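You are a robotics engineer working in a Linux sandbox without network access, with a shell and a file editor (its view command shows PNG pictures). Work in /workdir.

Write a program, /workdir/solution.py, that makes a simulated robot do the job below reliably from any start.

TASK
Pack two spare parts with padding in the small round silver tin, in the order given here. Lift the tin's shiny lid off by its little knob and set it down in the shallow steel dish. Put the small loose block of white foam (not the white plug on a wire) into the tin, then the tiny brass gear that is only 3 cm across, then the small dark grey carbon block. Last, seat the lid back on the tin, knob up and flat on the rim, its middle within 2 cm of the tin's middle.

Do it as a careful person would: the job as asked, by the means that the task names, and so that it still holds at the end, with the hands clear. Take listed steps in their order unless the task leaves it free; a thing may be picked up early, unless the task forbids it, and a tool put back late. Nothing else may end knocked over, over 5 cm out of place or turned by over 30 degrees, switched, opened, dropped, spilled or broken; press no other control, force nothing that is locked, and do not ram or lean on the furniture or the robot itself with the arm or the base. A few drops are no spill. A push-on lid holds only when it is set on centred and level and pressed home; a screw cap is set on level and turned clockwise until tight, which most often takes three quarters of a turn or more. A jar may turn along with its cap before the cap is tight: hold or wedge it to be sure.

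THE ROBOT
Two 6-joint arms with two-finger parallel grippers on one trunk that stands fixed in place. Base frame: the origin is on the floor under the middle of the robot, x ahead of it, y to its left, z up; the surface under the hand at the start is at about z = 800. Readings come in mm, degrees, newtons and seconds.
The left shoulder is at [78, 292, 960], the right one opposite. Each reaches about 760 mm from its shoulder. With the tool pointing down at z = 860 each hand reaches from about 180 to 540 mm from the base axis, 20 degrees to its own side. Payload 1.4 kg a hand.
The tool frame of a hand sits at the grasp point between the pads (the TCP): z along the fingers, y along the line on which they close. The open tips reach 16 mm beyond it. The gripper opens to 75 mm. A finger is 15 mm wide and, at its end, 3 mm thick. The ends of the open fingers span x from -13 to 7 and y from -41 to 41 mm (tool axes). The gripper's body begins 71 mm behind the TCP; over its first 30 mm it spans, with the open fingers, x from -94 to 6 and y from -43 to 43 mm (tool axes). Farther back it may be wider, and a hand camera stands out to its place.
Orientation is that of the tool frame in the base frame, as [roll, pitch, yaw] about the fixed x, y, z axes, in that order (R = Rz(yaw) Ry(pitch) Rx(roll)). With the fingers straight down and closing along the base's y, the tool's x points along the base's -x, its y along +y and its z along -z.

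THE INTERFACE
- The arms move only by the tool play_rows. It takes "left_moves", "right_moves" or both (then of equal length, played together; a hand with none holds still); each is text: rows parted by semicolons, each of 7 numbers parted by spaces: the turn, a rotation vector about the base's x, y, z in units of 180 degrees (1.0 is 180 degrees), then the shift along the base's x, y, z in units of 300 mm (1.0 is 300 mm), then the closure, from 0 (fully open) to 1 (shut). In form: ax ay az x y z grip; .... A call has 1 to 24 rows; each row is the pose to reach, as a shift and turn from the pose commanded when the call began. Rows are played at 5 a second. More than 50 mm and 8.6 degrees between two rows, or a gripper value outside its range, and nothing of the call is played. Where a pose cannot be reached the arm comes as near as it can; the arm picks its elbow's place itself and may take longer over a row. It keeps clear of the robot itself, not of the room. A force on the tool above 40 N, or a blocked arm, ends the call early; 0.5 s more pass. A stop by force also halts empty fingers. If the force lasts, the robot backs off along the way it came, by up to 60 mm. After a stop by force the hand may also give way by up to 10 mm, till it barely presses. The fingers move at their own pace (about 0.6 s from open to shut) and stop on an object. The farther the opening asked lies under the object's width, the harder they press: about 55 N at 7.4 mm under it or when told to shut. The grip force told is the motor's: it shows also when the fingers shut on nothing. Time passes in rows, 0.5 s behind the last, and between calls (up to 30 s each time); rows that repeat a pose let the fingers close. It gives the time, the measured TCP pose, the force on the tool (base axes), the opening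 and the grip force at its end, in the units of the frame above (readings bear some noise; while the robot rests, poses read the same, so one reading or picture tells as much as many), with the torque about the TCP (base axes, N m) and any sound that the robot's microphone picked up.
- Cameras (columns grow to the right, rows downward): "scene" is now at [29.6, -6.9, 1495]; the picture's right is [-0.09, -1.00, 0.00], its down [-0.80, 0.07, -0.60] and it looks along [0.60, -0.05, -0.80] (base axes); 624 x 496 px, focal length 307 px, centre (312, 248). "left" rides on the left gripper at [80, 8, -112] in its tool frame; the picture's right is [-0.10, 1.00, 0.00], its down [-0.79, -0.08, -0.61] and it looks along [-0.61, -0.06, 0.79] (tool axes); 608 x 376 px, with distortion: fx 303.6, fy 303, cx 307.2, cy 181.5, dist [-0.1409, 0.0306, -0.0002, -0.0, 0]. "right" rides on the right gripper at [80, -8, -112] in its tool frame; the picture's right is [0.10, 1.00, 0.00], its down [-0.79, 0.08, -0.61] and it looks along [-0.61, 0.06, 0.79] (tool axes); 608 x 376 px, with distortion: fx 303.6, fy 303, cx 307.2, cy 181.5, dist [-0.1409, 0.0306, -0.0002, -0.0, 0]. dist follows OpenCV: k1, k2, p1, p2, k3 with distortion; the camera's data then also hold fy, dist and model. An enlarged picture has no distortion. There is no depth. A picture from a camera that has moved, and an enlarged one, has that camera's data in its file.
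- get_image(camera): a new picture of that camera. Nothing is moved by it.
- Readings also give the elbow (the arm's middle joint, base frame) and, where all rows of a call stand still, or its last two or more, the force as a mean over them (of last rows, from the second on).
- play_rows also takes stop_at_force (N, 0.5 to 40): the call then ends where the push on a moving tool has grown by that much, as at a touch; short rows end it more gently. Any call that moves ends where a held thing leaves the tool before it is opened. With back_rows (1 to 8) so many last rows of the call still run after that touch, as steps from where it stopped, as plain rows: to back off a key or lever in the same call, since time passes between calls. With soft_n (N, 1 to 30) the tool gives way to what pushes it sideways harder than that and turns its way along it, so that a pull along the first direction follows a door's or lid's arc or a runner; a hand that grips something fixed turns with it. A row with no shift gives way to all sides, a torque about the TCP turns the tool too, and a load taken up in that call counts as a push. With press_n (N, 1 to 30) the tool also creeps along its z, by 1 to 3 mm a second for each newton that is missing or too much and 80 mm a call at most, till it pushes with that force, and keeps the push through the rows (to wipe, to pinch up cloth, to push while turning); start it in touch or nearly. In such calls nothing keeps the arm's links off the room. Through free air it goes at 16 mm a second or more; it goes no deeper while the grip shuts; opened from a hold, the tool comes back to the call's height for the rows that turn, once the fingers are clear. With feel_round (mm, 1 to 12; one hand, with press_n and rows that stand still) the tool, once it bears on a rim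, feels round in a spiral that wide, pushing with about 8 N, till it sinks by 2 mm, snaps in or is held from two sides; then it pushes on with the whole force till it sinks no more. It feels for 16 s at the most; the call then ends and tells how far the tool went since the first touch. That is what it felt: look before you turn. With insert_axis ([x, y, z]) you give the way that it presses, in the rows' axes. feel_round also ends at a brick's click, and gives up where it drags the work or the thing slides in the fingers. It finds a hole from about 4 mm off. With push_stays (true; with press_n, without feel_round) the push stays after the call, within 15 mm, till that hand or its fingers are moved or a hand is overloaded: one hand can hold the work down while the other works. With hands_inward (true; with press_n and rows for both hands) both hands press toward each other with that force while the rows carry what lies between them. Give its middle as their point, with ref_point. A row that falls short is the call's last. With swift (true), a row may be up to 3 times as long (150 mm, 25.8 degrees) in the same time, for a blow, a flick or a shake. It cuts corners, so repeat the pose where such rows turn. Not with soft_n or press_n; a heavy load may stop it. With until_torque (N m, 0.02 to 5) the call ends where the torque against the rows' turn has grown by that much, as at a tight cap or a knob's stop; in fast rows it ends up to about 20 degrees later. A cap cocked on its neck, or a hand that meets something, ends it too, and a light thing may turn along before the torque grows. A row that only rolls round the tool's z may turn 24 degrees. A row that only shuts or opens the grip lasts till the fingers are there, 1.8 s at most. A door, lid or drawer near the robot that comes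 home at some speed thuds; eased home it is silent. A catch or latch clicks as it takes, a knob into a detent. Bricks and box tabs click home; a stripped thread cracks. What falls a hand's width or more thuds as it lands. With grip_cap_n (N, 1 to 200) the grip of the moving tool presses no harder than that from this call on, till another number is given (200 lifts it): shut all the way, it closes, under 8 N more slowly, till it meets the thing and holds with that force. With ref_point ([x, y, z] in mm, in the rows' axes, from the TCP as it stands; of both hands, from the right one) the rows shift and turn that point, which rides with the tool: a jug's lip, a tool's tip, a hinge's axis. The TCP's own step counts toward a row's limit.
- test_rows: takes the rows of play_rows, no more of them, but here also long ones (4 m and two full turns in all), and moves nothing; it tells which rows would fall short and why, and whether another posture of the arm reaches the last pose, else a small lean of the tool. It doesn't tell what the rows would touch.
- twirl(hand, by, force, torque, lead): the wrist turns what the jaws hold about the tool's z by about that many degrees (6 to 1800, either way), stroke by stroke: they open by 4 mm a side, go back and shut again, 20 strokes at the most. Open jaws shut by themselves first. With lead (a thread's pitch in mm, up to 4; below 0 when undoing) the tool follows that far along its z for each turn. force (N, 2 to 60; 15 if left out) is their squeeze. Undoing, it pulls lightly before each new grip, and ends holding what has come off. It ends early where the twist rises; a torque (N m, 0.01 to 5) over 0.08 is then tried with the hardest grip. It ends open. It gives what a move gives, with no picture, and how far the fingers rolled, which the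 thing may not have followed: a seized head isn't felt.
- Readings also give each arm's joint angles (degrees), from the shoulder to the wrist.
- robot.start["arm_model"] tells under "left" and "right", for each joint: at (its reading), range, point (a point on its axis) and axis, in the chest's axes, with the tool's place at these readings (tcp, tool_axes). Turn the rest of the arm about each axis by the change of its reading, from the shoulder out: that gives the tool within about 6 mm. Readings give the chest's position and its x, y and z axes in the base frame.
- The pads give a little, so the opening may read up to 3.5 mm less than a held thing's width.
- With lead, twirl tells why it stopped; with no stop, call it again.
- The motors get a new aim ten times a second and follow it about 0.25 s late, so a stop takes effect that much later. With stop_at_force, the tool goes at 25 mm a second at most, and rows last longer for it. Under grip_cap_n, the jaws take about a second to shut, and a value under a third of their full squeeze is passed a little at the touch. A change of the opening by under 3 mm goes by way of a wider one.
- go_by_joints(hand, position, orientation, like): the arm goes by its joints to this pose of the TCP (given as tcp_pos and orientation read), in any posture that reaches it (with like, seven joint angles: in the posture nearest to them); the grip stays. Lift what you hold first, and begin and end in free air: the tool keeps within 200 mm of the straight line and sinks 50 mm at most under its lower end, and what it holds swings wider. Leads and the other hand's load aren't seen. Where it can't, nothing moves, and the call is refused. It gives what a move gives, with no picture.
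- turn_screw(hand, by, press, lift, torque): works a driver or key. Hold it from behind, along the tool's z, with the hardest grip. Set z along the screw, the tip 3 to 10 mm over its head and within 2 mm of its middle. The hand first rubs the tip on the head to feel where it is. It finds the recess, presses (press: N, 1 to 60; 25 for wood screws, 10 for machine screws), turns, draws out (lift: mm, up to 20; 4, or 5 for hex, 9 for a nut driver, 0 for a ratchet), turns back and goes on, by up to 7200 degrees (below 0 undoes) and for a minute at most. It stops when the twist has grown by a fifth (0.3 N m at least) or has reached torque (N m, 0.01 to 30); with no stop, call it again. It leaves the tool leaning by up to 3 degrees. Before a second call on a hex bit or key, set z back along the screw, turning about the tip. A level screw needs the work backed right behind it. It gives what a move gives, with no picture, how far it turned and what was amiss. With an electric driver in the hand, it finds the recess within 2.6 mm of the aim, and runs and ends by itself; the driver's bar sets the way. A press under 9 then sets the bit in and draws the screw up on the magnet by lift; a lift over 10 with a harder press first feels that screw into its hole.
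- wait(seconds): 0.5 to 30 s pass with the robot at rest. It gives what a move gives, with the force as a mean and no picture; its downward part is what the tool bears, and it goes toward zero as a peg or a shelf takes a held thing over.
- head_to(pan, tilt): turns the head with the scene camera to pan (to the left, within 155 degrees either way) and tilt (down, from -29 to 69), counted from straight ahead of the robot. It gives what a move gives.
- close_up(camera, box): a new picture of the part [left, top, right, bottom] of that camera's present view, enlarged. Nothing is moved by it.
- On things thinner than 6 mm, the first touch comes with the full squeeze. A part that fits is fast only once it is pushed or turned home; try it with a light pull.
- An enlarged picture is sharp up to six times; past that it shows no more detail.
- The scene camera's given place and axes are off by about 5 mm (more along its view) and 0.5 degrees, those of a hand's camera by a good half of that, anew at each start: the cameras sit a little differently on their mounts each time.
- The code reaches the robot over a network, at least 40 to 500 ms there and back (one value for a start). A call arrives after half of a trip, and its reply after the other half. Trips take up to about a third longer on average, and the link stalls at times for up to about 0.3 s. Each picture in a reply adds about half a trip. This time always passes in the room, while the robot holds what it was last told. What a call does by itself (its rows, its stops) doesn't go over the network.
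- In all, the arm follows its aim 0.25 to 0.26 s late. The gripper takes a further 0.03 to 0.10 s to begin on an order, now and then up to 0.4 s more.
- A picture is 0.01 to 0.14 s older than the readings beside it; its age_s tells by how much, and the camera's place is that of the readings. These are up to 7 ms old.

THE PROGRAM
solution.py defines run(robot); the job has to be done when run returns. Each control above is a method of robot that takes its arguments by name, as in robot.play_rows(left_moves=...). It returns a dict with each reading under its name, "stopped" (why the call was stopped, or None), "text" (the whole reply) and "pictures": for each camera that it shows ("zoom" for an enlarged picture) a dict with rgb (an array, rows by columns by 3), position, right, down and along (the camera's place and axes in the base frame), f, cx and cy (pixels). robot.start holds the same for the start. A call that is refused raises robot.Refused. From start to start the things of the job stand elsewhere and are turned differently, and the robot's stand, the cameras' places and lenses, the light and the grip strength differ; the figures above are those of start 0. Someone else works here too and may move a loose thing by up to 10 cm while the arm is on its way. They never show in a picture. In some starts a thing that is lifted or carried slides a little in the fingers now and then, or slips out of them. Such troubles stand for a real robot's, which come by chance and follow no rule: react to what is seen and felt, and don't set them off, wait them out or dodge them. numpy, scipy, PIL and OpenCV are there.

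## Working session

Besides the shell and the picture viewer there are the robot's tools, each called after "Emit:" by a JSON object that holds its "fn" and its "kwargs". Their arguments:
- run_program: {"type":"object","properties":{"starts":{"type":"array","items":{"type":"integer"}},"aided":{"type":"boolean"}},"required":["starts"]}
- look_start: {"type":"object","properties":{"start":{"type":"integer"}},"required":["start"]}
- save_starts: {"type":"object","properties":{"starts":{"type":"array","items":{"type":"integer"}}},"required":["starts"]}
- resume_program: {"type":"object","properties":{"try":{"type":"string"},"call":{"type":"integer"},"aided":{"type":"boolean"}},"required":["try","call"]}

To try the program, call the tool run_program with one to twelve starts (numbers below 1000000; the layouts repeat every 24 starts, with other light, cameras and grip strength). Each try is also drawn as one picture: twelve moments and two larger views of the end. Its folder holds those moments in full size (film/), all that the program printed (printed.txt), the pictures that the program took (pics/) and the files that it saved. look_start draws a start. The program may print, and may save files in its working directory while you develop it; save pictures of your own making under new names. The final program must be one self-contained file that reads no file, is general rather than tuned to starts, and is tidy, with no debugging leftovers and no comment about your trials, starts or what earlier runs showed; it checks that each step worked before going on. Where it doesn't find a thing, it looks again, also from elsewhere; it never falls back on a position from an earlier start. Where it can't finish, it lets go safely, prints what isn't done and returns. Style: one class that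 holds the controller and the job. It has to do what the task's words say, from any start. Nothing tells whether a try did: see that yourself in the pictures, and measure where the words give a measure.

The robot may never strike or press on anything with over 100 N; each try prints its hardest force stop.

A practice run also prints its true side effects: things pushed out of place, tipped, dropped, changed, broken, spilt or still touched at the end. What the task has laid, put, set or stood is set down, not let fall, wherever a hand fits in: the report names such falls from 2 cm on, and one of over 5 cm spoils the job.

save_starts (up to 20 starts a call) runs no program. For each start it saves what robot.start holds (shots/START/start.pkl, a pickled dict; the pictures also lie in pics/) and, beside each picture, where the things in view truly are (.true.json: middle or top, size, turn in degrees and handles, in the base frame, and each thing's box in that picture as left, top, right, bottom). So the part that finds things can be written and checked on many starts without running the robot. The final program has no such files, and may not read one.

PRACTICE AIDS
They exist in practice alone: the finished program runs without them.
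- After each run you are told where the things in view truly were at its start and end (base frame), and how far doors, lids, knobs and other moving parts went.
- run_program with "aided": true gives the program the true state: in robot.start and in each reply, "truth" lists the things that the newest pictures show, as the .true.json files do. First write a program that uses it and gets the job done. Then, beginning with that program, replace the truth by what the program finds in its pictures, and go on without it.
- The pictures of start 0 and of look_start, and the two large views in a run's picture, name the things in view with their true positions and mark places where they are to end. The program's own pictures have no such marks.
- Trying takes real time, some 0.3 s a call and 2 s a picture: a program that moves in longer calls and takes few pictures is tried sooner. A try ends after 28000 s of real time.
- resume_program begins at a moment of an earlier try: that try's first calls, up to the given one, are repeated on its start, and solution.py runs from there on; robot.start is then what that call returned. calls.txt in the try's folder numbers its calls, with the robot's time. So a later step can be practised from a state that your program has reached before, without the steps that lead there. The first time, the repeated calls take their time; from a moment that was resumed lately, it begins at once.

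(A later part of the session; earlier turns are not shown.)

View /workdir/v/tin_b.png

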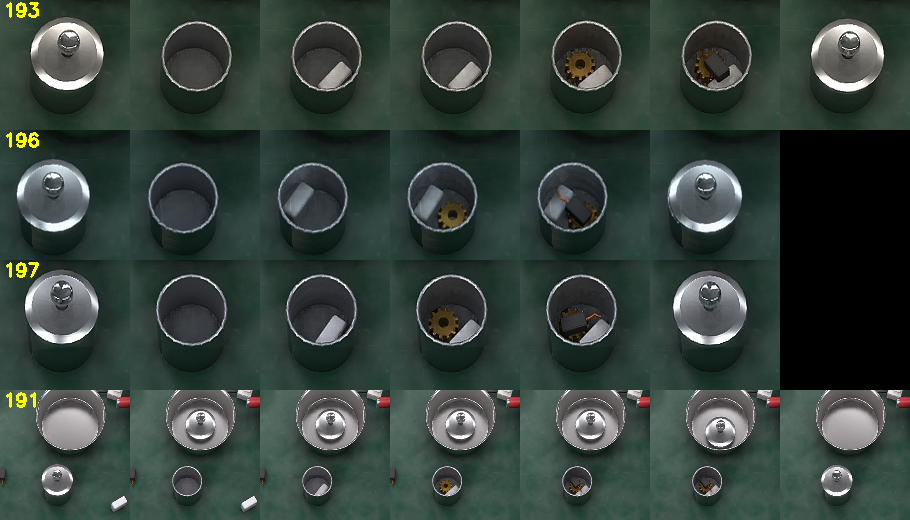

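View /workdir/runs/037_start191/film.png

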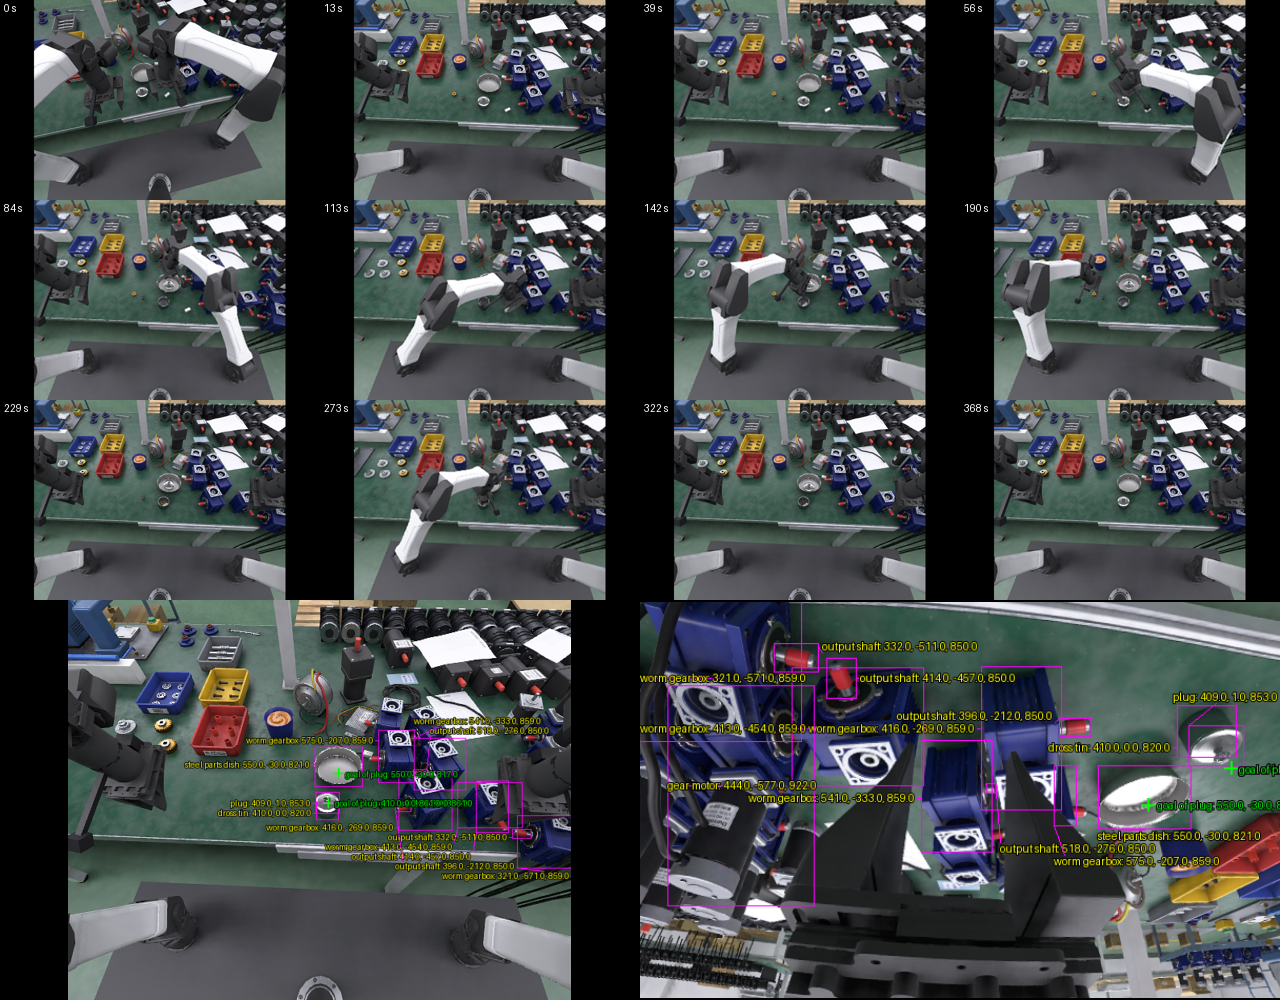

